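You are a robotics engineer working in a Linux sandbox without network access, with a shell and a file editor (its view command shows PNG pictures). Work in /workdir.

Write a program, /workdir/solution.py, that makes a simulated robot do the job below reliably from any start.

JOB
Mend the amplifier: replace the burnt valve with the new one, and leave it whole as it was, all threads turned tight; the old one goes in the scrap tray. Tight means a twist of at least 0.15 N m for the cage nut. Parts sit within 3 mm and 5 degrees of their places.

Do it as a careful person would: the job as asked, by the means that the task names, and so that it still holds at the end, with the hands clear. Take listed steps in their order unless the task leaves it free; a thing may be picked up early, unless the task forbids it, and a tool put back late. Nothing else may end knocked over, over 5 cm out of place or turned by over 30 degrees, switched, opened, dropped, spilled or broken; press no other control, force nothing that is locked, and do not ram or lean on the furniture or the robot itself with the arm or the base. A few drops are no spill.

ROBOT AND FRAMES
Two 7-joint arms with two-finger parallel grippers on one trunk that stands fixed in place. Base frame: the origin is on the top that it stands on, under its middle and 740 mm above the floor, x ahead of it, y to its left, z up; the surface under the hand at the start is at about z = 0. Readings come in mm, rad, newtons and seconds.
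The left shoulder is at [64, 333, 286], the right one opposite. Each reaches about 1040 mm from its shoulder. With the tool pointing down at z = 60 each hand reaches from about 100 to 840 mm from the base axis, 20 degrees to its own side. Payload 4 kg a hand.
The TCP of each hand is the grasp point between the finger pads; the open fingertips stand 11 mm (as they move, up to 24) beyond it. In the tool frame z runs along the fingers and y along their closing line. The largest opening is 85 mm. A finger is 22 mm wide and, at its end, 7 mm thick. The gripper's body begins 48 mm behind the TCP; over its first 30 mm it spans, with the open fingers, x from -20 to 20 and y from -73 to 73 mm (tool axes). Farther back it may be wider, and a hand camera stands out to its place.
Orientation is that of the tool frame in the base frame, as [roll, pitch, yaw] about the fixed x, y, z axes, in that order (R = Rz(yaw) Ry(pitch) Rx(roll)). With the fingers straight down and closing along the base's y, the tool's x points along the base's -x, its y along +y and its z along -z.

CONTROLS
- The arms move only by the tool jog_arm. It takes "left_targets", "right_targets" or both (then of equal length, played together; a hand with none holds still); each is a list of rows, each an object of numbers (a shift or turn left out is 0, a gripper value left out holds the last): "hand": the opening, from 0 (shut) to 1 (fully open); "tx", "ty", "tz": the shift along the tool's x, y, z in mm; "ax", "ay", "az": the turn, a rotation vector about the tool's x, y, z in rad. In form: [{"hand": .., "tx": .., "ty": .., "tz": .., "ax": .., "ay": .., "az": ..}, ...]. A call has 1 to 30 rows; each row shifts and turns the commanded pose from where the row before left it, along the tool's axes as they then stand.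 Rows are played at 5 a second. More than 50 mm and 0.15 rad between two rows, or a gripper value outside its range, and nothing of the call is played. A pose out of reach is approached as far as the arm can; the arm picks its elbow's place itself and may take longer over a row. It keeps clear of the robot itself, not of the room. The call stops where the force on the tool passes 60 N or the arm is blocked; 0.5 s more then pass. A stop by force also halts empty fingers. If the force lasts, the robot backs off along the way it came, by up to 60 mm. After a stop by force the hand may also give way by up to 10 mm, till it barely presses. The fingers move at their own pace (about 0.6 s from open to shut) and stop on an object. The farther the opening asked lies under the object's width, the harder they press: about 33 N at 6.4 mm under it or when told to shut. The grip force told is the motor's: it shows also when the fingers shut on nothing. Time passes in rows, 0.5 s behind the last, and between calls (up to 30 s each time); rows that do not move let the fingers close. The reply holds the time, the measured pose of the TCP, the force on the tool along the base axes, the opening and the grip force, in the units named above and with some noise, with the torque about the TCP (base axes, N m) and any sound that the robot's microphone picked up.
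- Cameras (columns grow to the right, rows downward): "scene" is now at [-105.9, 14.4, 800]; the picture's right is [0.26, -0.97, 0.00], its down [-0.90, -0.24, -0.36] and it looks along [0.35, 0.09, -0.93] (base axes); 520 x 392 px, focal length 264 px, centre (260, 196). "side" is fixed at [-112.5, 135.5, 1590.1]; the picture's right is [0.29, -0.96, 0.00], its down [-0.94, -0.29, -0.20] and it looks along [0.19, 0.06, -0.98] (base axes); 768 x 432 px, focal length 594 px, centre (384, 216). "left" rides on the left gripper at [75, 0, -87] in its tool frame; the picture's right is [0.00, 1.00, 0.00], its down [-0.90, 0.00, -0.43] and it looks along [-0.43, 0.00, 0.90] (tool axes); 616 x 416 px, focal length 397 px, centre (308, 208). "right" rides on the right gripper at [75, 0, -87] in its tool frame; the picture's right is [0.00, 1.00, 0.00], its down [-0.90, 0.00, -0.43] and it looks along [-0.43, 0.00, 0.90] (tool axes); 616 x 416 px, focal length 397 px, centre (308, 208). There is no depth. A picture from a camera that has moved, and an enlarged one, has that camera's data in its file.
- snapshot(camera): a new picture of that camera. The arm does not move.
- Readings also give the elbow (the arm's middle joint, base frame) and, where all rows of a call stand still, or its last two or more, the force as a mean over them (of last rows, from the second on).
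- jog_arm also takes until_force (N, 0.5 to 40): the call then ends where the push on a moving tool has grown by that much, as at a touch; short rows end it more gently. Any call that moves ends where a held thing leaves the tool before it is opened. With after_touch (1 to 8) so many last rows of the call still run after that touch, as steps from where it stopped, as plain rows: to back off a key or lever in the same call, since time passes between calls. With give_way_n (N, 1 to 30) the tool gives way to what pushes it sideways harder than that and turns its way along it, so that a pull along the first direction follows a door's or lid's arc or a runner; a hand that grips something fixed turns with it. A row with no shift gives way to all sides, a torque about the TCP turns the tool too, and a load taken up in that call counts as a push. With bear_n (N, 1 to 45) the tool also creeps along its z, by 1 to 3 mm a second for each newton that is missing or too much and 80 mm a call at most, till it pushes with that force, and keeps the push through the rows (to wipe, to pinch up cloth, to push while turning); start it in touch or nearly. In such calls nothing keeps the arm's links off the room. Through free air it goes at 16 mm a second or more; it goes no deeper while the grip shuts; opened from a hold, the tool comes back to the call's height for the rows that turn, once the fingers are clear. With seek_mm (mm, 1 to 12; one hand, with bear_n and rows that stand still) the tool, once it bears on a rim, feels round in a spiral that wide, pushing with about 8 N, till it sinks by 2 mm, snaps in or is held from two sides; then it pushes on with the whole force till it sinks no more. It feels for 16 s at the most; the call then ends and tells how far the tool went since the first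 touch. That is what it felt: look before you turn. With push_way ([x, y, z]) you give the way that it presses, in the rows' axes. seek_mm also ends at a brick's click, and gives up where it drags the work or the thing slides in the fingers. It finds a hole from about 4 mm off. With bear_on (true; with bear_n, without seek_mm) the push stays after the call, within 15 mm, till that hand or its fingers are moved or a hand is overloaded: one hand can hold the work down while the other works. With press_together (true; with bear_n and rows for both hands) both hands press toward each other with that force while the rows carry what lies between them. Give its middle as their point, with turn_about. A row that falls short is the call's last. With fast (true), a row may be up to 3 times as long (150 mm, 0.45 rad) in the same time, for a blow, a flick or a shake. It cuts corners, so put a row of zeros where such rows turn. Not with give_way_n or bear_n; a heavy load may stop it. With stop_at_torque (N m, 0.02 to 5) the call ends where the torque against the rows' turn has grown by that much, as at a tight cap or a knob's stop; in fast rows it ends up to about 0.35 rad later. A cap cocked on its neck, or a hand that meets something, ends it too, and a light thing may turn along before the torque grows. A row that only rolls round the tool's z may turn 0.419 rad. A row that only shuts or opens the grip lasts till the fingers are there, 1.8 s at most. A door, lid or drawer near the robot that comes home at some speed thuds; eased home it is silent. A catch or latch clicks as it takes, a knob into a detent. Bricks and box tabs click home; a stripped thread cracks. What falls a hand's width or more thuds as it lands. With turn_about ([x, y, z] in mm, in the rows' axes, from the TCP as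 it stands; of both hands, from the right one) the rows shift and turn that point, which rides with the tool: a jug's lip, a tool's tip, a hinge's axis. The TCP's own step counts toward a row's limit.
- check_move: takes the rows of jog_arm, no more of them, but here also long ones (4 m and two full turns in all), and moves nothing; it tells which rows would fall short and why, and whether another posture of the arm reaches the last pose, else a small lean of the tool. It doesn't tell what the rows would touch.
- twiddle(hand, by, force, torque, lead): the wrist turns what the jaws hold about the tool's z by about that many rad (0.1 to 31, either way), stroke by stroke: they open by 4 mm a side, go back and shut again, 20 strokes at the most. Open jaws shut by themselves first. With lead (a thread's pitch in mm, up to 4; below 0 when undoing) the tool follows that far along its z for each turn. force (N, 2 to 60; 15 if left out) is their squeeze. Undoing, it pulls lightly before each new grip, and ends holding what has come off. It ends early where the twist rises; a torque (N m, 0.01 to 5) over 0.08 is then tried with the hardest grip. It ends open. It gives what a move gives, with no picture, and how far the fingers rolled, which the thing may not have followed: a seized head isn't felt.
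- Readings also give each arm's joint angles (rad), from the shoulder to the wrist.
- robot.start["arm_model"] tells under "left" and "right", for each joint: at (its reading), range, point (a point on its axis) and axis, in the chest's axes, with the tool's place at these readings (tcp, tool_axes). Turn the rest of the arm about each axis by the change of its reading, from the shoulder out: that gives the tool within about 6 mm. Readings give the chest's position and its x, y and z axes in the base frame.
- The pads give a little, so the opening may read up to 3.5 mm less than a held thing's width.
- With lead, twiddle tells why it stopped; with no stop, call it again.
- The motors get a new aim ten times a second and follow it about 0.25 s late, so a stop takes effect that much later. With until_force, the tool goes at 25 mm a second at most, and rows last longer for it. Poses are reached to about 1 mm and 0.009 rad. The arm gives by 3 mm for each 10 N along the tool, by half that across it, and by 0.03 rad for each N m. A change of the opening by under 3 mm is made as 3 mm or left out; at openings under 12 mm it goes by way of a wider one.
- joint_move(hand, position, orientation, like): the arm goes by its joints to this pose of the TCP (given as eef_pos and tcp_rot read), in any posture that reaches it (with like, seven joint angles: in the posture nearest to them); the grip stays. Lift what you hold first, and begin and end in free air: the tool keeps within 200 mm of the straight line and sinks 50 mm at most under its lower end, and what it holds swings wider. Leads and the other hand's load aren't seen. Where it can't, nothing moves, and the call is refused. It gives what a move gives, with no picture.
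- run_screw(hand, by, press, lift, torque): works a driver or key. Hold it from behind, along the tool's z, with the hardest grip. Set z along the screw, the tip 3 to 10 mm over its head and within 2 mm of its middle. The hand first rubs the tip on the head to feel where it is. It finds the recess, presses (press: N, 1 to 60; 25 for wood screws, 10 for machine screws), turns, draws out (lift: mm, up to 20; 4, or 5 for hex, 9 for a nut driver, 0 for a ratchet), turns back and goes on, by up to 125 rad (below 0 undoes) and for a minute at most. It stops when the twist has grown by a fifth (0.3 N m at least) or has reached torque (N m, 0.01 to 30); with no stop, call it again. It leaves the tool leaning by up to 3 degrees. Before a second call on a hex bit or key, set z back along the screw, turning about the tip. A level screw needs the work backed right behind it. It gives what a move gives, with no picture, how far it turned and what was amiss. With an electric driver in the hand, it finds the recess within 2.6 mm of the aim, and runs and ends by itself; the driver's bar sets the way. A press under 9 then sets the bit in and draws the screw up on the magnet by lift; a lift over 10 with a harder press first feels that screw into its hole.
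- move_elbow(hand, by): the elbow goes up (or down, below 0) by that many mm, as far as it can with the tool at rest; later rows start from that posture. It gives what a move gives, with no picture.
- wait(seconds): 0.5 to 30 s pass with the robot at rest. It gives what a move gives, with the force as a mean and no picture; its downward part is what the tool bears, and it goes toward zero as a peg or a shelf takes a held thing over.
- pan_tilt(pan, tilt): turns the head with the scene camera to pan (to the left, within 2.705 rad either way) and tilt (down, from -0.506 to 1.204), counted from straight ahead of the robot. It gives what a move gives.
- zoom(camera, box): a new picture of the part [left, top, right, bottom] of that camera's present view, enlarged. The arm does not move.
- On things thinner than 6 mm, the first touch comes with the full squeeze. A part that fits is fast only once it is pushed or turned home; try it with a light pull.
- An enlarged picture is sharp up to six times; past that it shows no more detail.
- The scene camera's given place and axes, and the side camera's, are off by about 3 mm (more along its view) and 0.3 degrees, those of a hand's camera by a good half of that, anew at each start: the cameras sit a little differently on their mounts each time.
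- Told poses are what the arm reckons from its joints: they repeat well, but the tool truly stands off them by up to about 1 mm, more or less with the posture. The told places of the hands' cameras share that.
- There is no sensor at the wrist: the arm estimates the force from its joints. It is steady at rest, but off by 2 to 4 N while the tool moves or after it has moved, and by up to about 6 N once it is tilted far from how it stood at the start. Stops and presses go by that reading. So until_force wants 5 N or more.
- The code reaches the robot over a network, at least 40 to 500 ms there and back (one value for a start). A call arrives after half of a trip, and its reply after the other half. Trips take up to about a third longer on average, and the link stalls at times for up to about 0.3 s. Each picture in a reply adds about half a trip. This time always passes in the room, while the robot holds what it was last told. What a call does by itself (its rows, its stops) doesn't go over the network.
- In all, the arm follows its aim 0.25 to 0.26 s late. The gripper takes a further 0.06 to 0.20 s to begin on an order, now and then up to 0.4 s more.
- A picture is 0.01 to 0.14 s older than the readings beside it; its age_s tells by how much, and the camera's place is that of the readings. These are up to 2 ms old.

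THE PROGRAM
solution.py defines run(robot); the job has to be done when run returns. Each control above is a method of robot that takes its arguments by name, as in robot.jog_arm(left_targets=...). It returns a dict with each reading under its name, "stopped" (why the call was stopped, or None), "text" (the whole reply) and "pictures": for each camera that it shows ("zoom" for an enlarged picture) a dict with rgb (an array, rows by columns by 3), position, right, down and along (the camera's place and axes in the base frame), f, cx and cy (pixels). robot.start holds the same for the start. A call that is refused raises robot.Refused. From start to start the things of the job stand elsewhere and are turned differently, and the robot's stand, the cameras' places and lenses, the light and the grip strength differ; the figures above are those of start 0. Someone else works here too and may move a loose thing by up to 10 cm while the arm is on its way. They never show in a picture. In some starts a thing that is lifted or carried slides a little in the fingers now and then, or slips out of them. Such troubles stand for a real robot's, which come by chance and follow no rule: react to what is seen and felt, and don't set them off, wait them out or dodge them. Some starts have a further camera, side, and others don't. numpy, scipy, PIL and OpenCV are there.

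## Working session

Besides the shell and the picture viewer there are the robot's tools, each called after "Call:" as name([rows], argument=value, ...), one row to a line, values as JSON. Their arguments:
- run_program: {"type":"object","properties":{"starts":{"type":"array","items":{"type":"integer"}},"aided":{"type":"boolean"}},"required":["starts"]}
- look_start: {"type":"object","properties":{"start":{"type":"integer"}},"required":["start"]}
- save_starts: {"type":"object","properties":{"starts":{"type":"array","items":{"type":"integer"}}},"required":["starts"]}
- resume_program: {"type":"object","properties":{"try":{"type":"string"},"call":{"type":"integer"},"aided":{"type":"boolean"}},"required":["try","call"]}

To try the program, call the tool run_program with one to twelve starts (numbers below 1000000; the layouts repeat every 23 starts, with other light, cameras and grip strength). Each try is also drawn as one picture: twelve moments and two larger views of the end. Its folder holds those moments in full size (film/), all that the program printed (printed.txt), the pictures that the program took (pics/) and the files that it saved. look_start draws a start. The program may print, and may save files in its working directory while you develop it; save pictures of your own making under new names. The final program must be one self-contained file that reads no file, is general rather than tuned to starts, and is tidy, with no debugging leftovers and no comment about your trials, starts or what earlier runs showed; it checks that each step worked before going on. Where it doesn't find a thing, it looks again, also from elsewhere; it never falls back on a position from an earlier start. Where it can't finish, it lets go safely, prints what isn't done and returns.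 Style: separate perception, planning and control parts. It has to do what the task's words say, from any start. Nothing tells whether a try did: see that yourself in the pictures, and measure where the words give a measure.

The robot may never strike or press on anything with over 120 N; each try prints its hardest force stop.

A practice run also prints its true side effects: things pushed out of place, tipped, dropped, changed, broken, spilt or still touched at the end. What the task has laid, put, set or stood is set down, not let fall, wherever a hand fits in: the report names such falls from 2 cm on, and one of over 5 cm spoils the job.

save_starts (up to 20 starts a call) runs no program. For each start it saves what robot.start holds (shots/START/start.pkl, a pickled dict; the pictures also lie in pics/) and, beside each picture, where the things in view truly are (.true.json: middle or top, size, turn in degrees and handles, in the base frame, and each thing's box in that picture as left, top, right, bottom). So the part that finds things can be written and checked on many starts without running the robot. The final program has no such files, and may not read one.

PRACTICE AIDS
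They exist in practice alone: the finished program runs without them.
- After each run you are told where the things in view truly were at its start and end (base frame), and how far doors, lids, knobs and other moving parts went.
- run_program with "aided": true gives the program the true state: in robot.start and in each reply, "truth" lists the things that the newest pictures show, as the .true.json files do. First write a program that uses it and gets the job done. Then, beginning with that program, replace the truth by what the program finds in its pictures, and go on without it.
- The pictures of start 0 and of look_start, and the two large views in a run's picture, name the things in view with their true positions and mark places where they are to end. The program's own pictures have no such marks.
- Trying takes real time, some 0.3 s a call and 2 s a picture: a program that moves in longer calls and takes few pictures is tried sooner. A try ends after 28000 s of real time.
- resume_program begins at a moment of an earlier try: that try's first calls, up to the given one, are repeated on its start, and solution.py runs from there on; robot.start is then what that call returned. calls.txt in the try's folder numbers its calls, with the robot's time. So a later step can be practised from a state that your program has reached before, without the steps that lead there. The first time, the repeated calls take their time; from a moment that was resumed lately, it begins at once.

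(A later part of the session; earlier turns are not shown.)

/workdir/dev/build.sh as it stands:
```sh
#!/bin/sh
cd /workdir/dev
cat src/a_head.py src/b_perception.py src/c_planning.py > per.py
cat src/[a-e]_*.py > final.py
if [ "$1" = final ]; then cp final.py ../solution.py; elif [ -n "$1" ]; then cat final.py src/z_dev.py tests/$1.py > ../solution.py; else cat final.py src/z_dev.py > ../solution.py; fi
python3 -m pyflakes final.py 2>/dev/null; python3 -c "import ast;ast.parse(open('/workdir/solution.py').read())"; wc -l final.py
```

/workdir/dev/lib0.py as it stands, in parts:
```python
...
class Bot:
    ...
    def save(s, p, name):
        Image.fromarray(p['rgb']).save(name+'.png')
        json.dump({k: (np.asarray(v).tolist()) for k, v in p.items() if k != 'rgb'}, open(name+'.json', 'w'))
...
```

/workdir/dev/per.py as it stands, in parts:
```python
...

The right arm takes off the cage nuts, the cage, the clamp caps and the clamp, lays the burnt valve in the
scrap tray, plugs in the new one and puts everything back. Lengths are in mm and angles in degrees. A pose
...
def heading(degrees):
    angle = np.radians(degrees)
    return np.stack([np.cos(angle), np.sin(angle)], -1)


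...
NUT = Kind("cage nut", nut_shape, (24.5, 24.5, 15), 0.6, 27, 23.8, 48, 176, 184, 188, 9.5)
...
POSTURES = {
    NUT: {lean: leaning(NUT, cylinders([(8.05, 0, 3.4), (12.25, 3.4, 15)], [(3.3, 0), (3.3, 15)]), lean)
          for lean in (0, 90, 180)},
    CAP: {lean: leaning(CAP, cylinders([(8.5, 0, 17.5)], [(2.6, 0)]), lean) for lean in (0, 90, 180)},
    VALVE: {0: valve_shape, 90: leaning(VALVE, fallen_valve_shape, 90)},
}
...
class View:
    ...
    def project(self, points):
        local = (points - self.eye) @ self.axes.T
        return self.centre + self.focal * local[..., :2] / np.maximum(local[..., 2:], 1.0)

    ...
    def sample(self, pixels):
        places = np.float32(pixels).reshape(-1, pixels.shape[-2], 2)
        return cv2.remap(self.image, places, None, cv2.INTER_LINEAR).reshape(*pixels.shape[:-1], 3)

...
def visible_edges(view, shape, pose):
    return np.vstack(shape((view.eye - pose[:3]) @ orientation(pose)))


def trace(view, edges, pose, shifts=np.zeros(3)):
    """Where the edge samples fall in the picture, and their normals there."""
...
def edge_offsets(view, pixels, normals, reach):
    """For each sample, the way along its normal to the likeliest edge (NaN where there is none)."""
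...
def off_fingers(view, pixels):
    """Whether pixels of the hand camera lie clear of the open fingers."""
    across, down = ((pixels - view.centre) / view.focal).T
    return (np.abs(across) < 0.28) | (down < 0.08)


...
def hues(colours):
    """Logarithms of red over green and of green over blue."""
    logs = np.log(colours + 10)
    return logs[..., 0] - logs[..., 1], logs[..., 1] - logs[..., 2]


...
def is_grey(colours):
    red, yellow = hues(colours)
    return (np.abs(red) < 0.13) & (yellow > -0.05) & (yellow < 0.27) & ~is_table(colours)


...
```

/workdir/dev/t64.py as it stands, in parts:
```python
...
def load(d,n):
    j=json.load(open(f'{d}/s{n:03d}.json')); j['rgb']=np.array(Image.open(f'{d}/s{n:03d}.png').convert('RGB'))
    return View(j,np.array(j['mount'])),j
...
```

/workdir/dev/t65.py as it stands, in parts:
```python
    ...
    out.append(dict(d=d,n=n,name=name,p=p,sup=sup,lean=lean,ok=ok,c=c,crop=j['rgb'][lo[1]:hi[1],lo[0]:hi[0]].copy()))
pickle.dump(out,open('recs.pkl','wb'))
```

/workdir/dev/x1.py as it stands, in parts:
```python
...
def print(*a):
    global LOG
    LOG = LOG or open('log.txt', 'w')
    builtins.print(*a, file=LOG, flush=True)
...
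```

```bash
cd /workdir/dev && ./build.sh final && cp -r src old/src_054 && python3 t65.py && cat > t67.py <<'EOF'
import pickle, numpy as np, cv2
from PIL import Image
from per import *
D=pickle.load(open('recs.pkl','rb'))
L=[x for x in D if x['name']=='cage nut' and x['sup']>=0.6 and is_grey(x['c']).mean()>0.12 and x['crop'].size]
for ok in (True,False): print(ok,{lean:sum(x['ok']==ok and x['lean']==lean for x in L) for lean in (0,90,180)})
rng=np.random.default_rng(0); rows=[]
for ok in (True,False):
    X=[x for x in L if x['ok']==ok and x['lean']==90]; X=[X[i] for i in rng.permutation(len(X))[:60]]
    T=[]
    for x in X:
        t=cv2.resize(x['crop'],(80,80)); cv2.putText(t,f"{x['sup']:.2f}",(1,10),0,0.35,(255,255,0),1); T.append(t)
    T+=[np.zeros((80,80,3),np.uint8)]*(60-len(T))
    rows+=[np.hstack(T[i:i+20]) for i in (0,20,40)]+[np.full((8,1600,3),255,np.uint8)]
Image.fromarray(np.vstack(rows)).save('recs.png')
EOF
python3 t67.py
```

```text
1836 final.py
1161 402
True {0: np.int64(188), 90: np.int64(170), 180: np.int64(11)}
False {0: np.int64(14), 90: np.int64(232), 180: np.int64(7)}
```

View /workdir/dev/recs.png

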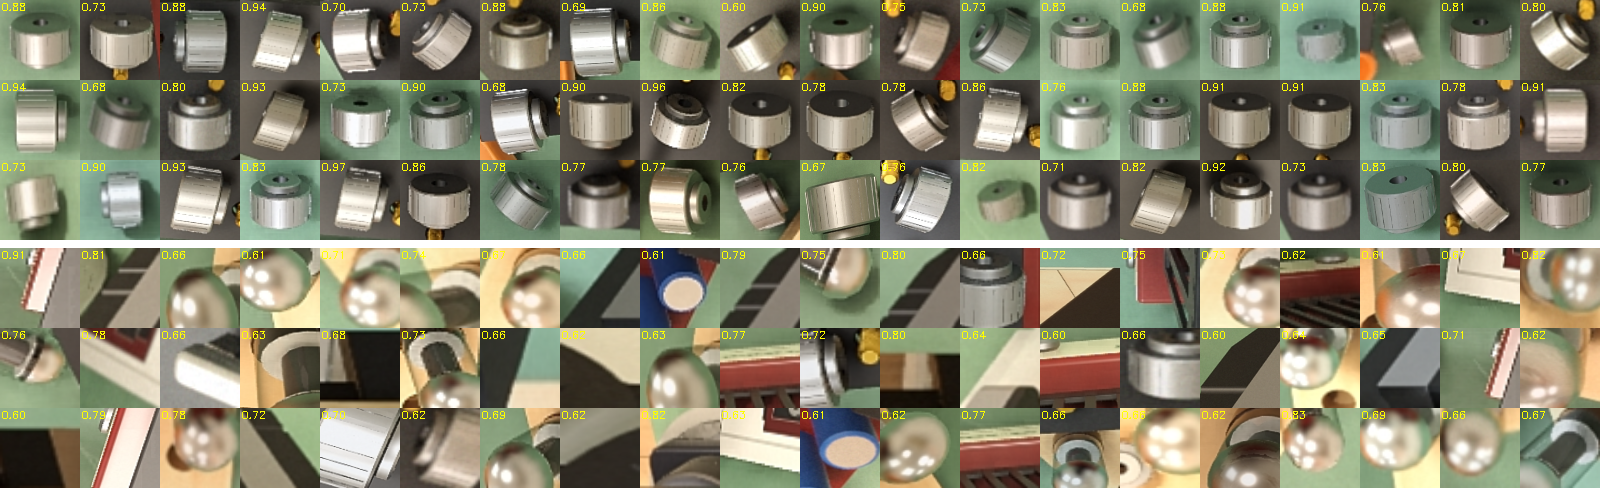

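```bash
cd /workdir/dev && cat > t68.py <<'EOF'
import pickle
from t64 import *
np.set_printoptions(precision=2,suppress=True,linewidth=200)
D=pickle.load(open('recs.pkl','rb'))
L=[x for x in D if x['name']=='cage nut' and x['sup']>=0.6 and is_grey(x['c']).mean()>0.12 and x['lean']==90]
last=None
for x in L:
    if last!=(x['d'],x['n']): v,j=load(x['d'],x['n']); last=(x['d'],x['n'])
    p=x['p']; shape=POSTURES[NUT][90]
    px,nm=trace(v,visible_edges(v,shape,p),p)
    off=edge_offsets(v,px,nm,2); good=np.abs(off)<1.5
    mid=px.mean(0)
    # support per sector of the hull
    hull=cv2.convexHull(np.float32(px))[:,0]
    dist=np.array([cv2.pointPolygonTest(hull,(float(a),float(b)),True) for a,b in px])
    # the hull, evenly sampled
    closed=np.vstack([hull,hull[:1]]); s=np.r_[0,np.cumsum(np.linalg.norm(np.diff(closed,axis=0),axis=1))]
    t=np.linspace(0,s[-1],48,endpoint=False); H=np.column_stack([np.interp(t,s,closed[:,0]),np.interp(t,s,closed[:,1])])
    m=H.mean(0)
    ins=v.sample(m+np.array([0.2,0.4,0.6,0.8])[:,None,None]*(H-m)); out=v.sample(m+np.array([1.25,1.4])[:,None,None]*(H-m)).mean(0)
    lg=lambda c: np.log(c+10)
    body=np.median(ins.reshape(-1,3),axis=0)
    red,yel=hues(ins); 
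    axis=np.append(heading(p[3]),0); c=p[:3]+[0,0,12.25]; ray=v.eye-c; ray/=np.linalg.norm(ray)
    across=np.cross(axis,ray); across/=np.linalg.norm(across); front=np.cross(across,axis)
    front*=np.sign(front@ray)
    a=np.radians(np.linspace(-55,55,12))
    pts=c+np.linspace(-4,3.5,6)[:,None,None]*axis+12.25*(np.sin(a)[:,None]*across+np.cos(a)[:,None]*front)
    bar=v.sample(v.project(pts)); br,by=hues(bar)
    ring_diff=np.linalg.norm(lg(out)-lg(np.median(bar.reshape(-1,3),axis=0)),axis=-1)
    x['f']=dict(sup=x['sup'],
      bar_along=np.median(lg(bar).mean(-1).std(0)), bar_std=lg(bar).mean(-1).std(), bar_hue=np.hypot(br.std(),by.std()),
      bar_bright=np.median(bar.mean(-1)), bar_min=np.percentile(bar.mean(-1),10), bar_red=np.median(br), bar_yel=np.median(by),
      ring10=np.percentile(ring_diff,10), ring25=np.percentile(ring_diff,25),
      warm=((red>0.2)|(yel>0.4)).mean(), fingers=float(off_fingers(v,mid)) if v.focal<500 else 1.)
pickle.dump([{k:x[k] for k in ('d','n','p','ok','f','crop')} for x in L],open('feat.pkl','wb'))
for k in L[0]['f']:
    for ok in (True,False): print(f'{k:11s}{str(ok):6s}',np.percentile([x['f'][k] for x in L if x['ok']==ok],[0,1,3,10,25,50,75,90,97,99,100]))
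EOF
python3 t68.py
```

```text
sup        True   [0.6  0.6  0.62 0.67 0.74 0.79 0.86 0.91 0.93 0.95 0.97]
sup        False  [0.6  0.6  0.6  0.61 0.63 0.67 0.76 0.8  0.83 0.87 0.93]
bar_along  True   [0.   0.   0.01 0.01 0.01 0.01 0.02 0.02 0.04 0.04 0.08]
bar_along  False  [0.   0.   0.   0.01 0.03 0.08 0.16 0.28 0.36 0.61 0.67]
bar_std    True   [0.08 0.11 0.12 0.14 0.17 0.2  0.26 0.33 0.39 0.42 0.59]
bar_std    False  [0.   0.02 0.02 0.05 0.11 0.21 0.35 0.53 1.07 1.18 1.27]
bar_hue    True   [0.01 0.02 0.02 0.03 0.04 0.05 0.05 0.07 0.11 0.13 0.36]
bar_hue    False  [0.   0.   0.01 0.02 0.04 0.08 0.13 0.17 0.3  0.35 0.42]
bar_bright True   [ 89.33  89.53  95.51 106.42 110.37 114.83 128.05 141.4  147.85 154.26 162.68]
bar_bright False  [  7.07  14.94  17.82  30.55  50.34 107.69 137.68 169.05 187.56 194.78 205.61]
bar_min    True   [ 27.75  41.88  55.79  66.3   80.5   92.09  96.64 102.35 107.94 110.41 110.88]
bar_min    False  [  0.     0.     0.    16.72  35.28  60.77 103.89 132.2  165.5  175.18 191.14]
bar_red    True   [-0.07 -0.06 -0.06 -0.04 -0.03 -0.02 -0.01 -0.    0.    0.02  0.04]
bar_red    False  [-0.3  -0.21 -0.11 -0.05 -0.03 -0.01  0.03  0.1   0.59  0.67  0.71]
bar_yel    True   [0.1  0.1  0.11 0.12 0.14 0.16 0.17 0.18 0.19 0.2  0.2 ]
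bar_yel    False  [-0.41 -0.33 -0.02  0.11  0.15  0.2   0.23  0.26  0.34  0.37  0.38]
ring10     True   [0.04 0.09 0.14 0.15 0.16 0.37 0.93 1.26 1.36 1.42 1.53]
ring10     False  [0.   0.01 0.01 0.03 0.06 0.14 0.28 0.42 0.72 0.81 1.04]
ring25     True   [0.11 0.13 0.15 0.16 0.18 0.5  1.09 1.34 1.47 1.55 1.6 ]
ring25     False  [0.01 0.01 0.02 0.09 0.19 0.35 0.64 1.17 1.47 1.54 1.64]
warm       True   [0.   0.   0.   0.   0.   0.   0.   0.01 0.03 0.06 0.29]
warm       False  [0.   0.   0.   0.   0.   0.   0.06 0.25 0.83 0.84 0.85]
fingers    True   [1. 1. 1. 1. 1. 1. 1. 1. 1. 1. 1.]
fingers    False  [0. 0. 0. 0. 1. 1. 1. 1. 1. 1. 1.]
```

```bash
cd /workdir/dev && ls && wc -l src/* && cat build.sh && cat t68.py | head -120
```

```text
build.sh
cal.json
core.py
crops.py
e1.py
e10.py
e11.py
e12.py
e13.py
e2.py
e3.py
e4.py
e5.py
e6.py
e7.py
e8.py
e9.py
ends_051.png
f233.png
false_053.png
feat.pkl
final.py
geo.py
kin.py
layouts.json
layouts.pkl
lg.sh
lib0.py
mont.py
old
per.py
probes.py
q.py
recs.pkl
recs.png
seg.sh
slip.sh
slips.sh
src
stats.py
sub.py
t1.py
t10.py
t2.py
t20.py
t21.py
t22.py
t23.py
t24.py
t25.py
t26.py
t27.py
t28.py
t29.py
t3.py
t30.py
t4.py
t40.py
t41.py
t42.py
t43.py
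t5.py
t50.py
t51.py
t52.py
t53.py
t54.py
t55.py
t56.py
t57.py
t58.py
t59.py
t6.py
t60.py
t61.py
t62.py
t63.py
t64.py
t65.py
t66.py
t67.py
t68.py
t7.py
t8.py
t9.py
tests
ts.sh
util.py
verify.py
waits_051.png
x1.py
xs.py
  293 src/a_head.py
  360 src/b_perception.py
  327 src/c_planning.py
  188 src/d_arm.py
  668 src/e_job.py
   85 src/z_dev.py
 1921 total
#!/bin/sh
cd /workdir/dev
cat src/a_head.py src/b_perception.py src/c_planning.py > per.py
cat src/[a-e]_*.py > final.py
if [ "$1" = final ]; then cp final.py ../solution.py; elif [ -n "$1" ]; then cat final.py src/z_dev.py tests/$1.py > ../solution.py; else cat final.py src/z_dev.py > ../solution.py; fi
python3 -m pyflakes final.py 2>/dev/null; python3 -c "import ast;ast.parse(open('/workdir/solution.py').read())"; wc -l final.py
import pickle
from t64 import *
np.set_printoptions(precision=2,suppress=True,linewidth=200)
D=pickle.load(open('recs.pkl','rb'))
L=[x for x in D if x['name']=='cage nut' and x['sup']>=0.6 and is_grey(x['c']).mean()>0.12 and x['lean']==90]
last=None
for x in L:
    if last!=(x['d'],x['n']): v,j=load(x['d'],x['n']); last=(x['d'],x['n'])
    p=x['p']; shape=POSTURES[NUT][90]
    px,nm=trace(v,visible_edges(v,shape,p),p)
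    off=edge_offsets(v,px,nm,2); good=np.abs(off)<1.5
    mid=px.mean(0)
    # support per sector of the hull
    hull=cv2.convexHull(np.float32(px))[:,0]
    dist=np.array([cv2.pointPolygonTest(hull,(float(a),float(b)),True) for a,b in px])
    # the hull, evenly sampled
    closed=np.vstack([hull,hull[:1]]); s=np.r_[0,np.cumsum(np.linalg.norm(np.diff(closed,axis=0),axis=1))]
    t=np.linspace(0,s[-1],48,endpoint=False); H=np.column_stack([np.interp(t,s,closed[:,0]),np.interp(t,s,closed[:,1])])
    m=H.mean(0)
    ins=v.sample(m+np.array([0.2,0.4,0.6,0.8])[:,None,None]*(H-m)); out=v.sample(m+np.array([1.25,1.4])[:,None,None]*(H-m)).mean(0)
    lg=lambda c: np.log(c+10)
    body=np.median(ins.reshape(-1,3),axis=0)
    red,yel=hues(ins); 
    axis=np.append(heading(p[3]),0); c=p[:3]+[0,0,12.25]; ray=v.eye-c; ray/=np.linalg.norm(ray)
    across=np.cross(axis,ray); across/=np.linalg.norm(across); front=np.cross(across,axis)
    front*=np.sign(front@ray)
    a=np.radians(np.linspace(-55,55,12))
    pts=c+np.linspace(-4,3.5,6)[:,None,None]*axis+12.25*(np.sin(a)[:,None]*across+np.cos(a)[:,None]*front)
    bar=v.sample(v.project(pts)); br,by=hues(bar)
    ring_diff=np.linalg.norm(lg(out)-lg(np.median(bar.reshape(-1,3),axis=0)),axis=-1)
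    x['f']=dict(sup=x['sup'],
      bar_along=np.median(lg(bar).mean(-1).std(0)), bar_std=lg(bar).mean(-1).std(), bar_hue=np.hypot(br.std(),by.std()),
      bar_bright=np.median(bar.mean(-1)), bar_min=np.percentile(bar.mean(-1),10), bar_red=np.median(br), bar_yel=np.median(by),
      ring10=np.percentile(ring_diff,10), ring25=np.percentile(ring_diff,25),
      warm=((red>0.2)|(yel>0.4)).mean(), fingers=float(off_fingers(v,mid)) if v.focal<500 else 1.)
pickle.dump([{k:x[k] for k in ('d','n','p','ok','f','crop')} for x in L],open('feat.pkl','wb'))
for k in L[0]['f']:
    for ok in (True,False): print(f'{k:11s}{str(ok):6s}',np.percentile([x['f'][k] for x in L if x['ok']==ok],[0,1,3,10,25,50,75,90,97,99,100]))
```

```bash
cd /workdir/dev && cat src/a_head.py && sed -n 1,420p src/b_perception.py
```

```text
"""Replace the burnt valve of the amplifier with the new one.

The right arm takes off the cage nuts, the cage, the clamp caps and the clamp, lays the burnt valve in the
scrap tray, plugs in the new one and puts everything back. Lengths are in mm and angles in degrees. A pose
is (x, y, z, yaw) in the base frame, z being the height of the thing's foot.
"""
from collections import namedtuple
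from dataclasses import dataclass, replace
from functools import cached_property
from itertools import product

import cv2
import numpy as np
from scipy import ndimage
from scipy.optimize import least_squares
from scipy.spatial.transform import Rotation


class Unfinished(Exception):
    """A step cannot be done."""


class Unreachable(Unfinished):
    """The hand cannot get at a thing where it lies."""


class Dropped(Exception):
    """A part has left the fingers, or has fallen off its seat."""


# ======================================================================================================
# Geometry of the parts
# ======================================================================================================

def heading(degrees):
    angle = np.radians(degrees)
    return np.stack([np.cos(angle), np.sin(angle)], -1)


def bearing(vector):
    return float(np.degrees(np.arctan2(vector[1], vector[0])))


def about_z(degrees):
    cos, sin = heading(degrees)
    return np.array([[cos, -sin, 0], [sin, cos, 0], [0, 0, 1]])


def orientation(pose):
    """A thing's axes. After its yaw, the pose of a tumbled thing has a pitch and a roll."""
    return Rotation.from_euler("ZYX", [*pose[3:], 0, 0][:3], degrees=True).as_matrix()


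def apart(first, second):
    """Horizontal distance."""
    return float(np.hypot(first[0] - second[0], first[1] - second[1]))


def nearest_angle(angle, wanted, period=180):
    return wanted + (angle - wanted + period / 2) % period - period / 2


def shifted(pose, x=0.0, y=0.0, z=0.0):
    """A pose moved along its own axes."""
    return pose + np.append(about_z(pose[3]) @ [x, y, z], 0)


# An edge is an array of samples, each a point and a tangent in the part's own frame. A shape is a function
# that gives the edges which a camera at `eye` (in that frame) sees.

def ring(radius, z, x=0.0, y=0.0, arc=(0, 360), count=36):
    way = heading(arc[0] + (arc[1] - arc[0]) * (np.arange(count) + 0.5) / count)
    return np.column_stack([[x, y] + radius * way, np.full(count, z), -way[:, 1], way[:, 0], np.zeros(count)])


def line(start, end, count):
    run = np.subtract(end, start)
    share = (np.arange(count)[:, None] + 0.5) / count
    return np.hstack([start + share * run, np.tile(run / np.linalg.norm(run), (count, 1))])


def oblong(length, width, z, x=0.0, y=0.0, counts=(16, 10)):
    corners = [(x + a * length / 2, y + b * width / 2, z) for a, b in ((-1, -1), (1, -1), (1, 1), (-1, 1))]
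    return np.vstack([line(corners[i], corners[(i + 1) % 4], counts[i % 2]) for i in range(4)])


def block(eye, size, z, spacing):
    """The edges that are seen of a block whose middle is at height z."""
    half, edges = np.divide(size, 2), []
    for axis, signs in product(range(3), product((-1, 1), repeat=2)):
        way, run = np.insert(signs, axis, 0), half * np.eye(3)[axis]
        if np.any((eye - [0, 0, z]) * way > half):
            middle = way * half + [0, 0, z]
            edges.append(line(middle - run, middle + run, max(2, int(size[axis] / spacing))))
    return np.vstack(edges)


def facing_arc(eye, radius, z, width, far=False):
    middle = bearing(eye) + 180 * far
    return ring(radius, z, arc=(middle - width / 2, middle + width / 2), count=20)


def flanks(eye, radius, low, high):
    side = radius * heading(bearing(eye) + 90)
    return np.vstack([line((*way, low), (*way, high), 4) for way in (side, -side)])


def dome(eye, radius, z):
    """The skyline of a half ball whose centre is at height z."""
    sight = eye - [0, 0, z]
    distance = np.linalg.norm(sight)
    across = np.append(heading(bearing(eye) + 90), 0)
    axes = np.array([across, np.cross(sight / distance, across), sight / distance])
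    arc = ring(radius * np.sqrt(1 - (radius / distance) ** 2), radius ** 2 / distance, arc=(0, 180), count=20)
    return np.hstack([arc[:, :3] @ axes + [0, 0, z], arc[:, 3:] @ axes])


def bore_shape(_eye):
    return [ring(3.15, 15)]


def nut_shape(eye):
    return bore_shape(eye) + [ring(12.05, 15)]


def cap_shape(eye):
    return [facing_arc(eye, 8.4, 0, 150), facing_arc(eye, 8.65, 16.6, 150, far=True), flanks(eye, 8.8, 2, 15)]


def clamp_shape(_eye):
    holes = ((3.5, 64), (3.5, -64), (11.4, 28), (11.4, -28))
    return [oblong(151.6, 34, 3, counts=(16, 6))] + [ring(radius, 3, x, count=12) for radius, x in holes]


def cage_shape(_eye):
    return [oblong(225.4, 67.6, 121, counts=(20, 8)), oblong(69, 8.8, 143.7, counts=(12, 6))]


def tumbled_cage_shape(eye):
    """The origin lies in the handle's bar."""
    return [block(eye, (226, 68, 121), -79, 14), block(eye, (70, 9, 9), 0, 5)]


def tumbled_clamp_shape(eye):
    """The origin lies in the handle."""
    return [edge - [0, 0, CLAMP.middle, 0, 0, 0] for edge in clamp_shape(eye)]


def fallen_valve_shape(eye):
    sides = [flanks(eye, 15.4, 13, 32), flanks(eye, 14.6, 36, 56), flanks(eye, 14.6, 56, 76)]
    return sides + [facing_arc(eye, 15.4, 12, 150), facing_arc(eye, 14.6, 75.5, 150)[::2], dome(eye, 14.6, 75.5)]


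def valve_shape(eye):
    return [facing_arc(eye, 15.45, 12, 130), facing_arc(eye, 12.95, 35.8, 170), dome(eye, 14.6, 75.5)]


def socket_shape(_eye):
    return [ring(18.05, 12), ring(3.8, 12, count=16)]


def stand_shape(_eye):
    return [oblong(119.6, 54, 22)]


def tray_shape(_eye):
    return [oblong(159, 118, 35)]


def chassis_shape(_eye):
    """The origin lies between the sockets, x runs along the row of studs and y toward the front."""
    deck = oblong(258.2, 177.4, 55, 0, -44.7, counts=(14, 10))
    capacitors = [ring(9.2, 104, x, -100.7, count=20) for x in (-18, 18)]
    transformers = [oblong(65.3, 29.2, 120.5, x, -96.9, counts=(8, 4)) for x in (-80, 80)]
    return [deck] + capacitors + transformers


def closed_cage_shape(eye):
    cage = [edge + [0, 0, 55, 0, 0, 0] for edge in cage_shape(eye)]
    return cage + [ring(12, 191, x, count=20) for x in (-STUD, STUD)]


def closed_amplifier_shape(eye):
    return chassis_shape(eye)[1:] + closed_cage_shape(eye)


def cylinders(sections, bores):
    """The shape of a part made of cylinders (radius, low, high), with the mouths (radius, z) of its bore."""
    rims = [ring(radius, z, count=int(2.5 * radius)) for radius, *ends in sections for z in ends]
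    rims += [ring(radius, z, count=16) for radius, z in bores]

    def shape(eye):
        edges = np.vstack(rims + [flanks(eye, *section) for section in sections])
        rays = edges[:, None, :3] + np.arange(1, 40, 1.5)[:, None] * eye / np.linalg.norm(eye)
        off_axis, z = np.hypot(rays[..., 0], rays[..., 1]), rays[..., 2]
        hidden = [(off_axis < radius - 0.1) & (z > low) & (z < high) for radius, low, high in sections]
        return [edges[~np.any(hidden, axis=(0, 2))]]

    return shape


def leaning(kind, upright, lean):
    """A round part's shape when it rests on the ground, leaning toward x."""
    turn = orientation([0, 0, 0, 0, lean])
    shift = [0, 0, kind.rest(lean)] - turn @ [0, 0, kind.middle]

    def shape(eye):
        edges = np.vstack(upright((eye - shift) @ turn))
        return [np.hstack([edges[:, :3] @ turn.T + shift, edges[:, 3:] @ turn.T])]

    return shape


STUD, PIN, SOCKET = 96.0, 64.0, 28.0    # their distances from the amplifier's origin


@dataclass(frozen=True, eq=False)
class Kind:
    name: str
    shape: object
    size: tuple
    support: float          # share of its edges that a picture has to confirm
    grip: float = 0.0       # height of the TCP over its foot when it is held
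    width: float = 0.0      # opening of the fingers shut on it
    opening: float = 0.0    # opening with which it is approached and left
    home: float = 0.0       # height of its foot when it is in place
    entered: float = 0.0    # its foot comes below this only if it has found its stud, pin or socket
    rim: float = 0.0        # height of its foot when it has missed them
    middle: float = 0.0     # height over its foot of the point about which it is thought to tip
    handle: float = 0.0     # length of its handle

    @property
    def round(self):
        return self.size[0] == self.size[1]

    def rest(self, lean):
        """The height of its middle over its pose."""
        return {90: self.size[0] / 2, 180: self.size[2] - self.middle}.get(lean, self.middle)


NUT = Kind("cage nut", nut_shape, (24.5, 24.5, 15), 0.6, 27, 23.8, 48, 176, 184, 188, 9.5)
CAGE = Kind("cage", cage_shape, (226, 68, 145), 0.5, 150, 8.8, 40, 55, 59, 70, 139.5, 70)
CAP = Kind("clamp cap", cap_shape, (17, 17, 17.5), 0.7, 27, 16, 35, 146, 152, 157, 9)
CLAMP = Kind("clamp", clamp_shape, (152, 34, 22), 0.5, 30, 6.8, 28, 143, 146.5, 157, 13, 24)
VALVE = Kind("valve", valve_shape, (31, 31, 90), 0.65, 73, 29, 46, 57, 65.5, 69, 55)
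STAND = Kind("valve stand", stand_shape, (120, 54, 22), 0.5)
TRAY = Kind("scrap tray", tray_shape, (160, 120, 35), 0.4)
AMPLIFIER = Kind("amplifier", closed_amplifier_shape, (260, 184, 200), 0.45)

IN_STAND = 10.0     # height of the new valve's foot in its stand
DECK = 55.0         # height of the amplifier's chassis

# The shapes of the round parts by their lean: 0 upright, 90 lying with the top toward x, 180 upside down.
POSTURES = {
    NUT: {lean: leaning(NUT, cylinders([(8.05, 0, 3.4), (12.25, 3.4, 15)], [(3.3, 0), (3.3, 15)]), lean)
          for lean in (0, 90, 180)},
    CAP: {lean: leaning(CAP, cylinders([(8.5, 0, 17.5)], [(2.6, 0)]), lean) for lean in (0, 90, 180)},
    VALVE: {0: valve_shape, 90: leaning(VALVE, fallen_valve_shape, 90)},
}

# For the long parts: their shape when they have tumbled, the length of its bright metal, and likely leans.
TUMBLES = {
    CAGE: (tumbled_cage_shape, CAGE.handle, [(0, roll) for roll in range(-90, 91, 15)]),
    CLAMP: (tumbled_clamp_shape, CLAMP.size[0], list(product(range(-45, 46, 15), (-25, 0, 25)))),
}


@dataclass(eq=False)
class Thing:
    kind: Kind
    pose: np.ndarray = None
    lean: object = 0            # a key of POSTURES, or a long part's (pitch, roll); None while it is not known
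    offset: float = None        # its place along the amplifier's row of studs
    spot: np.ndarray = None     # its place on the table while the amplifier is open

    @property
    def tumbled(self):
        return bool(self.lean) and not self.kind.round

    @property
    def toppled(self):
        return self.tumbled and abs(self.lean[1]) > 50

    @property
    def shape(self):
        return POSTURES[self.kind][self.lean] if self.lean and self.kind.round else self.kind.shape

    @property
    def middle(self):
        """From its pose up to its middle."""
        return np.array([0, 0, self.kind.rest(self.lean)])


# ======================================================================================================
# Perception
# ======================================================================================================

# Support is the share of a shape's edge samples that the picture confirms, and merit their number less the rest's.
Fit = namedtuple("Fit", "pose support merit")

TABLE_GREEN = np.array([112, 142, 105])
MAP_PITCH = 5.0
MAP_POINTS = np.stack(np.meshgrid(np.arange(-50, 700, MAP_PITCH), np.arange(-600, 450, MAP_PITCH),
                                  indexing="ij"), -1)


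class View:
    """A picture with its camera; `mount` corrects the told place and axes of the camera."""

    def __init__(self, picture, mount=np.zeros(6)):
        axes = np.array([picture[key] for key in ("right", "down", "along")], float)
        self.picture = picture
        self.eye = np.asarray(picture["position"], float) + mount[:3] @ axes
        self.axes = Rotation.from_rotvec(mount[3:]).as_matrix() @ axes
        self.focal = picture["f"]
        self.centre = np.array([picture["cx"], picture["cy"]]) - 0.5
        self.size = np.array(picture["rgb"].shape[1::-1])

    @cached_property
    def image(self):
        """The picture, smoothed, with its exposure and colour cast evened out by the table's green."""
        image = cv2.GaussianBlur(self.picture["rgb"].astype(np.float32), (0, 0), 0.7)
        table = image[is_table(image)]
        return image * np.float32(TABLE_GREEN / np.percentile(table, 70, axis=0)) if len(table) > 5000 else image

    @cached_property
    def edge_field(self):
        """Per pixel, the edge's doubled direction as a complex number whose size saturates at one."""
        smooth = cv2.GaussianBlur(self.image, (0, 0), 1.0)
        slope = (cv2.Sobel(smooth, cv2.CV_32F, 1, 0) + 1j * cv2.Sobel(smooth, cv2.CV_32F, 0, 1)) / 8
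        return np.pad((slope ** 2).sum(-1) / ((np.abs(slope) ** 2).sum(-1) + 36), 1)

    def project(self, points):
        local = (points - self.eye) @ self.axes.T
        return self.centre + self.focal * local[..., :2] / np.maximum(local[..., 2:], 1.0)

    def shows(self, pixels):
        return ((pixels >= 2) & (pixels <= self.size - 3)).all(-1)

    def sample(self, pixels):
        places = np.float32(pixels).reshape(-1, pixels.shape[-2], 2)
        return cv2.remap(self.image, places, None, cv2.INTER_LINEAR).reshape(*pixels.shape[:-1], 3)

    def colours(self, xy, z):
        """The colours seen at these points of a level plane."""
        return self.sample(self.project(np.insert(np.asarray(xy, float), 2, z, axis=-1)))

    def meets(self, pixel, z):
        """The point at height z that is seen at a pixel."""
        ray = np.append((pixel - self.centre) / self.focal, 1) @ self.axes
        return self.eye + ray * (z - self.eye[2]) / ray[2]

    def mm_per_pixel(self, pose):
        return float((pose[:3] - self.eye) @ self.axes[2]) / self.focal


def grid(radius, step):
    """Level shifts that fill a disc."""
    ticks = step * np.arange(-np.ceil(radius / step), np.ceil(radius / step) + 1)
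    shifts = np.stack([*np.meshgrid(ticks, ticks), np.zeros((len(ticks), len(ticks)))], -1).reshape(-1, 3)
    return shifts[np.linalg.norm(shifts, axis=1) <= radius + step / 2]


def visible_edges(view, shape, pose):
    return np.vstack(shape((view.eye - pose[:3]) @ orientation(pose)))


def trace(view, edges, pose, shifts=np.zeros(3)):
    """Where the edge samples fall in the picture, and their normals there."""
    turn = orientation(pose).T
    points = edges[:, :3] @ turn + pose[:3] + shifts
    pixels = view.project(points)
    along = view.project(points + edges[:, 3:] @ turn) - pixels
    along /= np.linalg.norm(along, axis=-1, keepdims=True) + 1e-9
    return pixels, along[..., ::-1] * [1, -1]


def edge_scores(view, shape, pose, shifts):
    pixels, normals = trace(view, visible_edges(view, shape, pose), pose, shifts[:, None])
    cells = np.clip(np.rint(pixels) + 1, 0, view.size + 1).astype(int)
    facing = (normals[..., 0] - 1j * normals[..., 1]) ** 2
    return (view.edge_field[cells[..., 1], cells[..., 0]] * facing).real.mean(1)


def candidates(view, shape, guess, shifts, turns=(0,), count=1, spacing=12):
    """The best few distinct poses among the shifts and turns of a guess."""
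    scores = np.array([edge_scores(view, shape, guess + turn * np.eye(len(guess))[3], shifts) for turn in turns])
    for _ in range(count):
        turn, shift = np.unravel_index(scores.argmax(), scores.shape)
        if scores[turn, shift] > -1:
            yield guess + np.pad([*shifts[shift], turns[turn]], (0, len(guess) - 4))
        scores[:, np.linalg.norm(shifts - shifts[shift], axis=1) < spacing] = -1


def edge_offsets(view, pixels, normals, reach):
    """For each sample, the way along its normal to the likeliest edge (NaN where there is none)."""
    ticks = np.arange(-reach - 1, reach + 1.1, 0.5)
    across = pixels[:, None] + ticks[:, None] * normals[:, None]
    beside = normals[:, None, ::-1] * [1, -1]
    profile = sum(view.sample(across + side * beside) for side in (-1, 0, 1)) / 3
    slope = np.linalg.norm(profile[:, 2:] - profile[:, :-2], axis=-1)
    before, middle, after = slope[:, :-2], slope[:, 1:-1], slope[:, 2:]
    peaks = (middle >= before) & (middle > after) & (middle > 6)
    merit = peaks * np.sqrt(middle) * np.exp(-(ticks[2:-2] / reach) ** 2)
    best = np.arange(len(pixels)), merit.argmax(1)
    bend = np.minimum(before[best] - 2 * middle[best] + after[best], -1e-6)
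    offsets = ticks[2:-2][best[1]] + 0.25 * (before[best] - after[best]) / bend
    return np.where((merit[best] > 0) & view.shows(pixels), offsets, np.nan)


def refine(view, shape, start, spread):
    """Fit a shape to the picture's edges; `spread` tells how far each number of the pose may stray."""
    pose = np.array(start, float)
    stiffness = 1 / np.maximum(spread, 1e-3) ** 2
    for reach in (4, 3, 2, 2):
        edges = visible_edges(view, shape, pose)
        pixels, normals = trace(view, edges, pose)
        offsets = edge_offsets(view, pixels, normals, reach)
        seen = np.isfinite(offsets)
        slopes = np.stack([10 * ((trace(view, edges, pose + nudge)[0] - pixels) * normals).sum(1)
                           for nudge in 0.1 * np.eye(len(pose))], 1)[seen]
        misses = offsets[seen]
        for _ in range(5):
            weighted = slopes.T / (1 + (3 * misses / reach) ** 2)
            change = np.linalg.solve(weighted @ slopes + np.diag(stiffness),
                                     weighted @ offsets[seen] + stiffness * (start - pose))
            misses = offsets[seen] - slopes @ change
        pose += change
    shown, confirmed = max(view.shows(pixels).sum(), 0.7 * len(pixels)), np.sum(np.abs(misses) < 1.2)
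    return Fit(pose, confirmed / shown, 2 * confirmed - shown)


def locate(view, shape, guess, radius, swing=0.0, thorough=False):
    """The best fit within `radius` and `swing` of a guess."""
    step = max(2 * view.mm_per_pixel(guess) * (1.5 if swing > 30 and radius > 30 else 1), 0.5)
    extent = np.linalg.norm(visible_edges(view, shape, guess)[:, :2], axis=1).max()
    turn_step = np.degrees(1.5 * step / extent)
    turns = turn_step * np.arange(-np.ceil(swing / turn_step), np.ceil(swing / turn_step) + 1)
    count, spacing = (4, 3) if thorough else (1 + int(radius // 30), 12)
    fits = [refine(view, shape, pose, [3, 3, 0, max(3, turn_step) if swing else 0])
            for pose in candidates(view, shape, guess, grid(radius, step), turns, count, spacing)]
    return max(fits, key=lambda fit: fit.support)


def locate_height(view, shape, guess, below, above):
    """The fit of a shape whose place is known but for its height."""
    shifts = np.arange(-below, above + 0.1, 0.5)[:, None] * [0, 0, 1]
    return refine(view, shape, next(candidates(view, shape, guess, shifts)), [1, 0.1, 3, 0.2])


def locate_held(view, thing, guess, yaw):
    """The fit of a held part. If it has slid at all, then down or, if that fits much better, also toward `yaw`."""
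    below = 40 if thing.kind is VALVE else 12
    sunk = locate_height(view, thing.shape, guess, below, 4)
    if abs(sunk.pose[2] - guess[2]) < 2:
        return sunk
    ways, heights = np.linspace(-4.5, 4.5, 13), np.arange(-below, 4.1, 0.5)
    shifts = np.array([[*way * heading(yaw), z] for way, z in product(ways, heights)])
    slid = refine(view, thing.shape, next(candidates(view, thing.shape, guess, shifts)), [2, 2, 3, 1])
    return slid if slid.support > max(sunk.support + 0.15, thing.kind.support) else sunk


def metal_bars(view, length):
    """Poses at which a level bar of about this length would look like a bright oblong patch in the picture."""
    bright = cv2.morphologyEx(np.uint8(is_metal(view.image)), cv2.MORPH_OPEN, np.ones((3, 3)))
    for outline in cv2.findContours(bright, cv2.RETR_EXTERNAL, cv2.CHAIN_APPROX_SIMPLE)[0]:
        middle, sides, angle = cv2.minAreaRect(outline)
        if max(sides) < 2 * min(sides) or not off_fingers(view, np.array(middle)):
            continue
        half = max(sides) / 2 * heading(angle + 90 * (sides[1] > sides[0]))
        for z in np.arange(15, view.eye[2] - 100, 15):
            first, second = (view.meets(np.add(middle, way), z) for way in (half, -half))
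            if 0.8 < apart(first, second) / length < 1.15:
                yield np.append((first + second) / 2, bearing(first - second))


def recognise_tumbled(view, kind):
    """The best fit of a long part at any lean, and that lean. Its pose is as if it hung upright by its handle."""
    shape, length, leans = TUMBLES[kind]
    corners = np.array([*product((-0.5, 0.5), (-0.5, 0.5), [0])]) * kind.size - [0, 0, kind.middle]

    def rating(fit):
        under_table = -(fit.pose[2] + corners @ orientation(fit.pose)[2]).min()
        return fit.merit - 3 * max(under_table - 4, 0)

    guesses = [guess for bar in metal_bars(view, length) for lean in leans
               for guess in candidates(view, shape, np.append(bar, lean), grid(14, 2.5), (-3, 0, 3))]
    guesses = sorted(guesses, key=lambda guess: -edge_scores(view, shape, guess, np.zeros((1, 3)))[0])[:30]
    for _ in range(5):
        fits = sorted((refine(view, shape, guess, [8, 8, 15, 6, 12, 12]) for guess in guesses), key=rating)
        guesses = [fit.pose for fit in fits[-8:]]
    best = fits[-1] if fits else Fit(np.zeros(6), 0, 0)
    return best._replace(pose=best.pose[:4] - [0, 0, kind.middle, 0]), tuple(best.pose[4:].tolist())


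def check_valve_ends(view, fit):
    """The fit of a lying valve, confirmed or ruled out by its brown base and its bright top."""
    base, top = (np.median(view.colours(shifted(fit.pose, z - VALVE.middle)[:2] + grid(4, 2)[:, :2],
                                        fit.pose[2] + 26), axis=0) for z in (22, 79))
    bright = top.mean() > max(100, base.mean() + 15) and not is_table(top) and not is_orange(top)
    return fit._replace(support=fit.support + 0.1) if bright and hues(base)[0] > 0.03 else Fit(fit.pose, 0, -np.inf)


def check_grey(view, shape, fit):
    """The fit of a nut or cap, ruled out if next to nothing inside its outline is grey."""
    outline = trace(view, visible_edges(view, shape, fit.pose), fit.pose)[0]
    middle = outline.mean(0)
    inside = view.sample(middle + np.array([0.35, 0.6, 0.8])[:, None, None] * (outline - middle))
    return fit if is_grey(inside).mean() > 0.12 else Fit(fit.pose, 0, -np.inf)


def recognise(view, kind, guess, radius):
    """The best fit of a part that may have fallen over, and its lean."""
    if not kind.round:
        upright = max((locate(view, kind.shape, np.array([*guess[:2], foot, guess[3]]), radius, 90)
                       for foot in (0, DECK)[:1 + (kind is CLAMP)]), key=lambda fit: fit.support)
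        fit, lean = (upright, 0) if upright.support > 0.8 else recognise_tumbled(view, kind)
        return (fit, lean) if fit.support > max(upright.support, 0.68) else (upright, 0)
    options = []
    for lean, shape in POSTURES[kind].items():
        foot = guess[2] if kind is not VALVE or guess[2] > 20 else 0 if lean else IN_STAND
        for yaw in (0, 90, 180, 270) if lean == 90 else (0,):
            fit = locate(view, shape, np.array([*guess[:2], foot, yaw]), radius, 45 * (lean == 90), thorough=True)
            if kind is not VALVE:
                fit = check_grey(view, shape, fit)
            options.append((check_valve_ends(view, fit) if kind is VALVE and lean else fit, lean))
    return max(options, key=lambda option: option[0].merit)


def off_fingers(view, pixels):
    """Whether pixels of the hand camera lie clear of the open fingers."""
    across, down = ((pixels - view.centre) / view.focal).T
    return (np.abs(across) < 0.28) | (down < 0.08)


def small_things(view, width):
    """The hand camera's pixels, off its border and the fingers, at which a thing this wide stands out."""
    size = width / view.mm_per_pixel(view.meets(view.centre, 0))
    image = np.uint8(np.minimum(view.image, 255))
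    contrast = cv2.GaussianBlur(view.image - cv2.medianBlur(image, 1 + 2 * int(1.5 * size)), (0, 0), size / 4)
    contrast = np.linalg.norm(contrast, axis=-1)
    pixels = np.argwhere((contrast == ndimage.maximum_filter(contrast, int(size))) & (contrast > 15))[:, ::-1]
    return pixels[view.shows(pixels - 0.7 * size) & view.shows(pixels + 0.7 * size) & off_fingers(view, pixels)]


def likeliest(view, kind, places, radius):
    """Those few of the places at which a picture most nearly shows a part, corrected by its fit."""
    def openness(place):
        around = view.colours(place[:2] + (radius + 12) * heading(np.arange(0, 360, 15)), place[2])
        return np.mean(is_table(around) | is_orange(around))

    def shines(place):
        colours = view.colours(place[:2] + grid(radius, 1.5)[:, :2], place[2] + 12)
        return np.mean((colours.mean(-1) > 100) & ~is_table(colours) & ~is_orange(colours)) > 0.04

    rated = []
    places = [place for place in places if shines(place) and (place[2] or openness(place) > 0.15)]
    for place in sorted(places, key=openness, reverse=True)[:20]:
        fit = recognise(view, kind, place, radius)[0]
        if fit.support > 0.5:
            rated.append((fit.support + 0.3 * openness(place), np.array([*fit.pose[:2], *place[2:]])))
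    return [place for _, place in sorted(rated, key=lambda entry: -entry[0])[:4]]


def hues(colours):
    """Logarithms of red over green and of green over blue."""
    logs = np.log(colours + 10)
    return logs[..., 0] - logs[..., 1], logs[..., 1] - logs[..., 2]


def is_table(colours):
    red, yellow = hues(colours)
    return (red < -0.02) & (yellow - red > 0.2)


def is_orange(colours):
    red, yellow = hues(colours)
    return (red > 0.2) & (yellow > 0.4) & (red + yellow > 0.9) & (colours[..., 0] > 110)


def is_wood(colours):
    red, yellow = hues(colours)
    return (red > 0.05) & (red < 0.4) & (red + yellow > 0.33) & (yellow < 0.65) & (colours.mean(-1) > 90)


def is_metal(colours):
    red, yellow = hues(colours)
    return (colours.mean(-1) > 82) & (np.abs(red + 0.03) < 0.1) & (np.abs(yellow - red - 0.18) < 0.1)


def is_grey(colours):
    red, yellow = hues(colours)
    return (np.abs(red) < 0.13) & (yellow > -0.05) & (yellow < 0.27) & ~is_table(colours)


def is_dark(colours):
    return (colours[..., 1] < 75) & ~is_table(colours) & ~is_orange(colours)


def free_table(view):
    """Map of the bare table top."""
    return ndimage.binary_opening(is_table(view.colours(MAP_POINTS, 0)), iterations=2)


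def find_by_colour(view, kind, has_colour, z, swing):
    """Look all over the table for a big thing that shows this colour at height z."""
    free = free_table(view)
    if not free.any():
        return None
    corners = cv2.convexHull(np.argwhere(free)[:, ::-1].astype(np.int32))
    table = cv2.fillConvexPoly(np.zeros(free.shape, np.uint8), corners, 1) > 0
    matches = has_colour(view.colours(MAP_POINTS, z)) & table & (MAP_POINTS[..., 0] > -20)
    share = ndimage.uniform_filter(matches.astype(float), int(kind.size[1] / MAP_PITCH))
    fits = []
    while len(fits) < 4 and share.max() > 0.25:
        centre = MAP_POINTS[np.unravel_index(share.argmax(), share.shape)]
        fits.append(locate(view, kind.shape, np.array([*centre, 0, 90]), 0.35 * kind.size[0], swing))
        share[np.linalg.norm(MAP_POINTS - centre, axis=-1) < kind.size[1]] = 0
    best = max(fits, key=lambda fit: fit.support, default=None)
    return best.pose if best and best.support >= 0.7 else None


def find_burnt_side(view, amplifier):
    """The offset of the burnt valve's socket. Its top is an even milky white; a sound one's mirrors."""
    evenness = {}
    for side in (-SOCKET, SOCKET):
        centre = shifted(amplifier, side, z=VALVE.home + 75.5)[:3]
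        spots = view.project(centre) + grid(11, 1)[:, :2] / view.mm_per_pixel(centre)
        brightness = np.log(view.sample(spots).mean(-1) + 10)
        evenness[side] = np.percentile(brightness, 15) - brightness.std()
    burnt, sound = sorted(evenness, key=evenness.get, reverse=True)
    return burnt if evenness[burnt] - evenness[sound] > 0.1 else None


def tray_floor(view, tray):
    """The colours on the tray's floor."""
    spots = np.stack(np.meshgrid(np.arange(-64, 65, 4), np.arange(-44, 45, 4)), -1).reshape(-1, 2)
    return view.colours(tray[:2] + spots @ about_z(tray[3])[:2, :2].T, 15)


def calibrate(sightings, places):
    """The hand camera's mount and the nuts' places, from sightings (picture, nut's index, pixel)."""
    def misfit(guess):
        mount, nuts = guess[:6], np.column_stack([guess[7:].reshape(-1, 2), np.full(len(places), guess[6])])
        misses = [View(picture, mount).project(nuts[index] + [0, 0, NUT.home + 15]) - pixel
                  for picture, index, pixel in sightings]
        return np.concatenate([np.ravel(misses) / 0.4, guess[:7] / scale[:7]])

    scale = np.concatenate([[1.7, 1.7, 3.5, 0.003, 0.003, 0.003, 0.5], np.ones(2 * len(places))])
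    best = least_squares(misfit, np.append(np.zeros(7), places), x_scale=scale, loss="soft_l1", f_scale=2).x
    return best[:6], best[7:].reshape(-1, 2)
```

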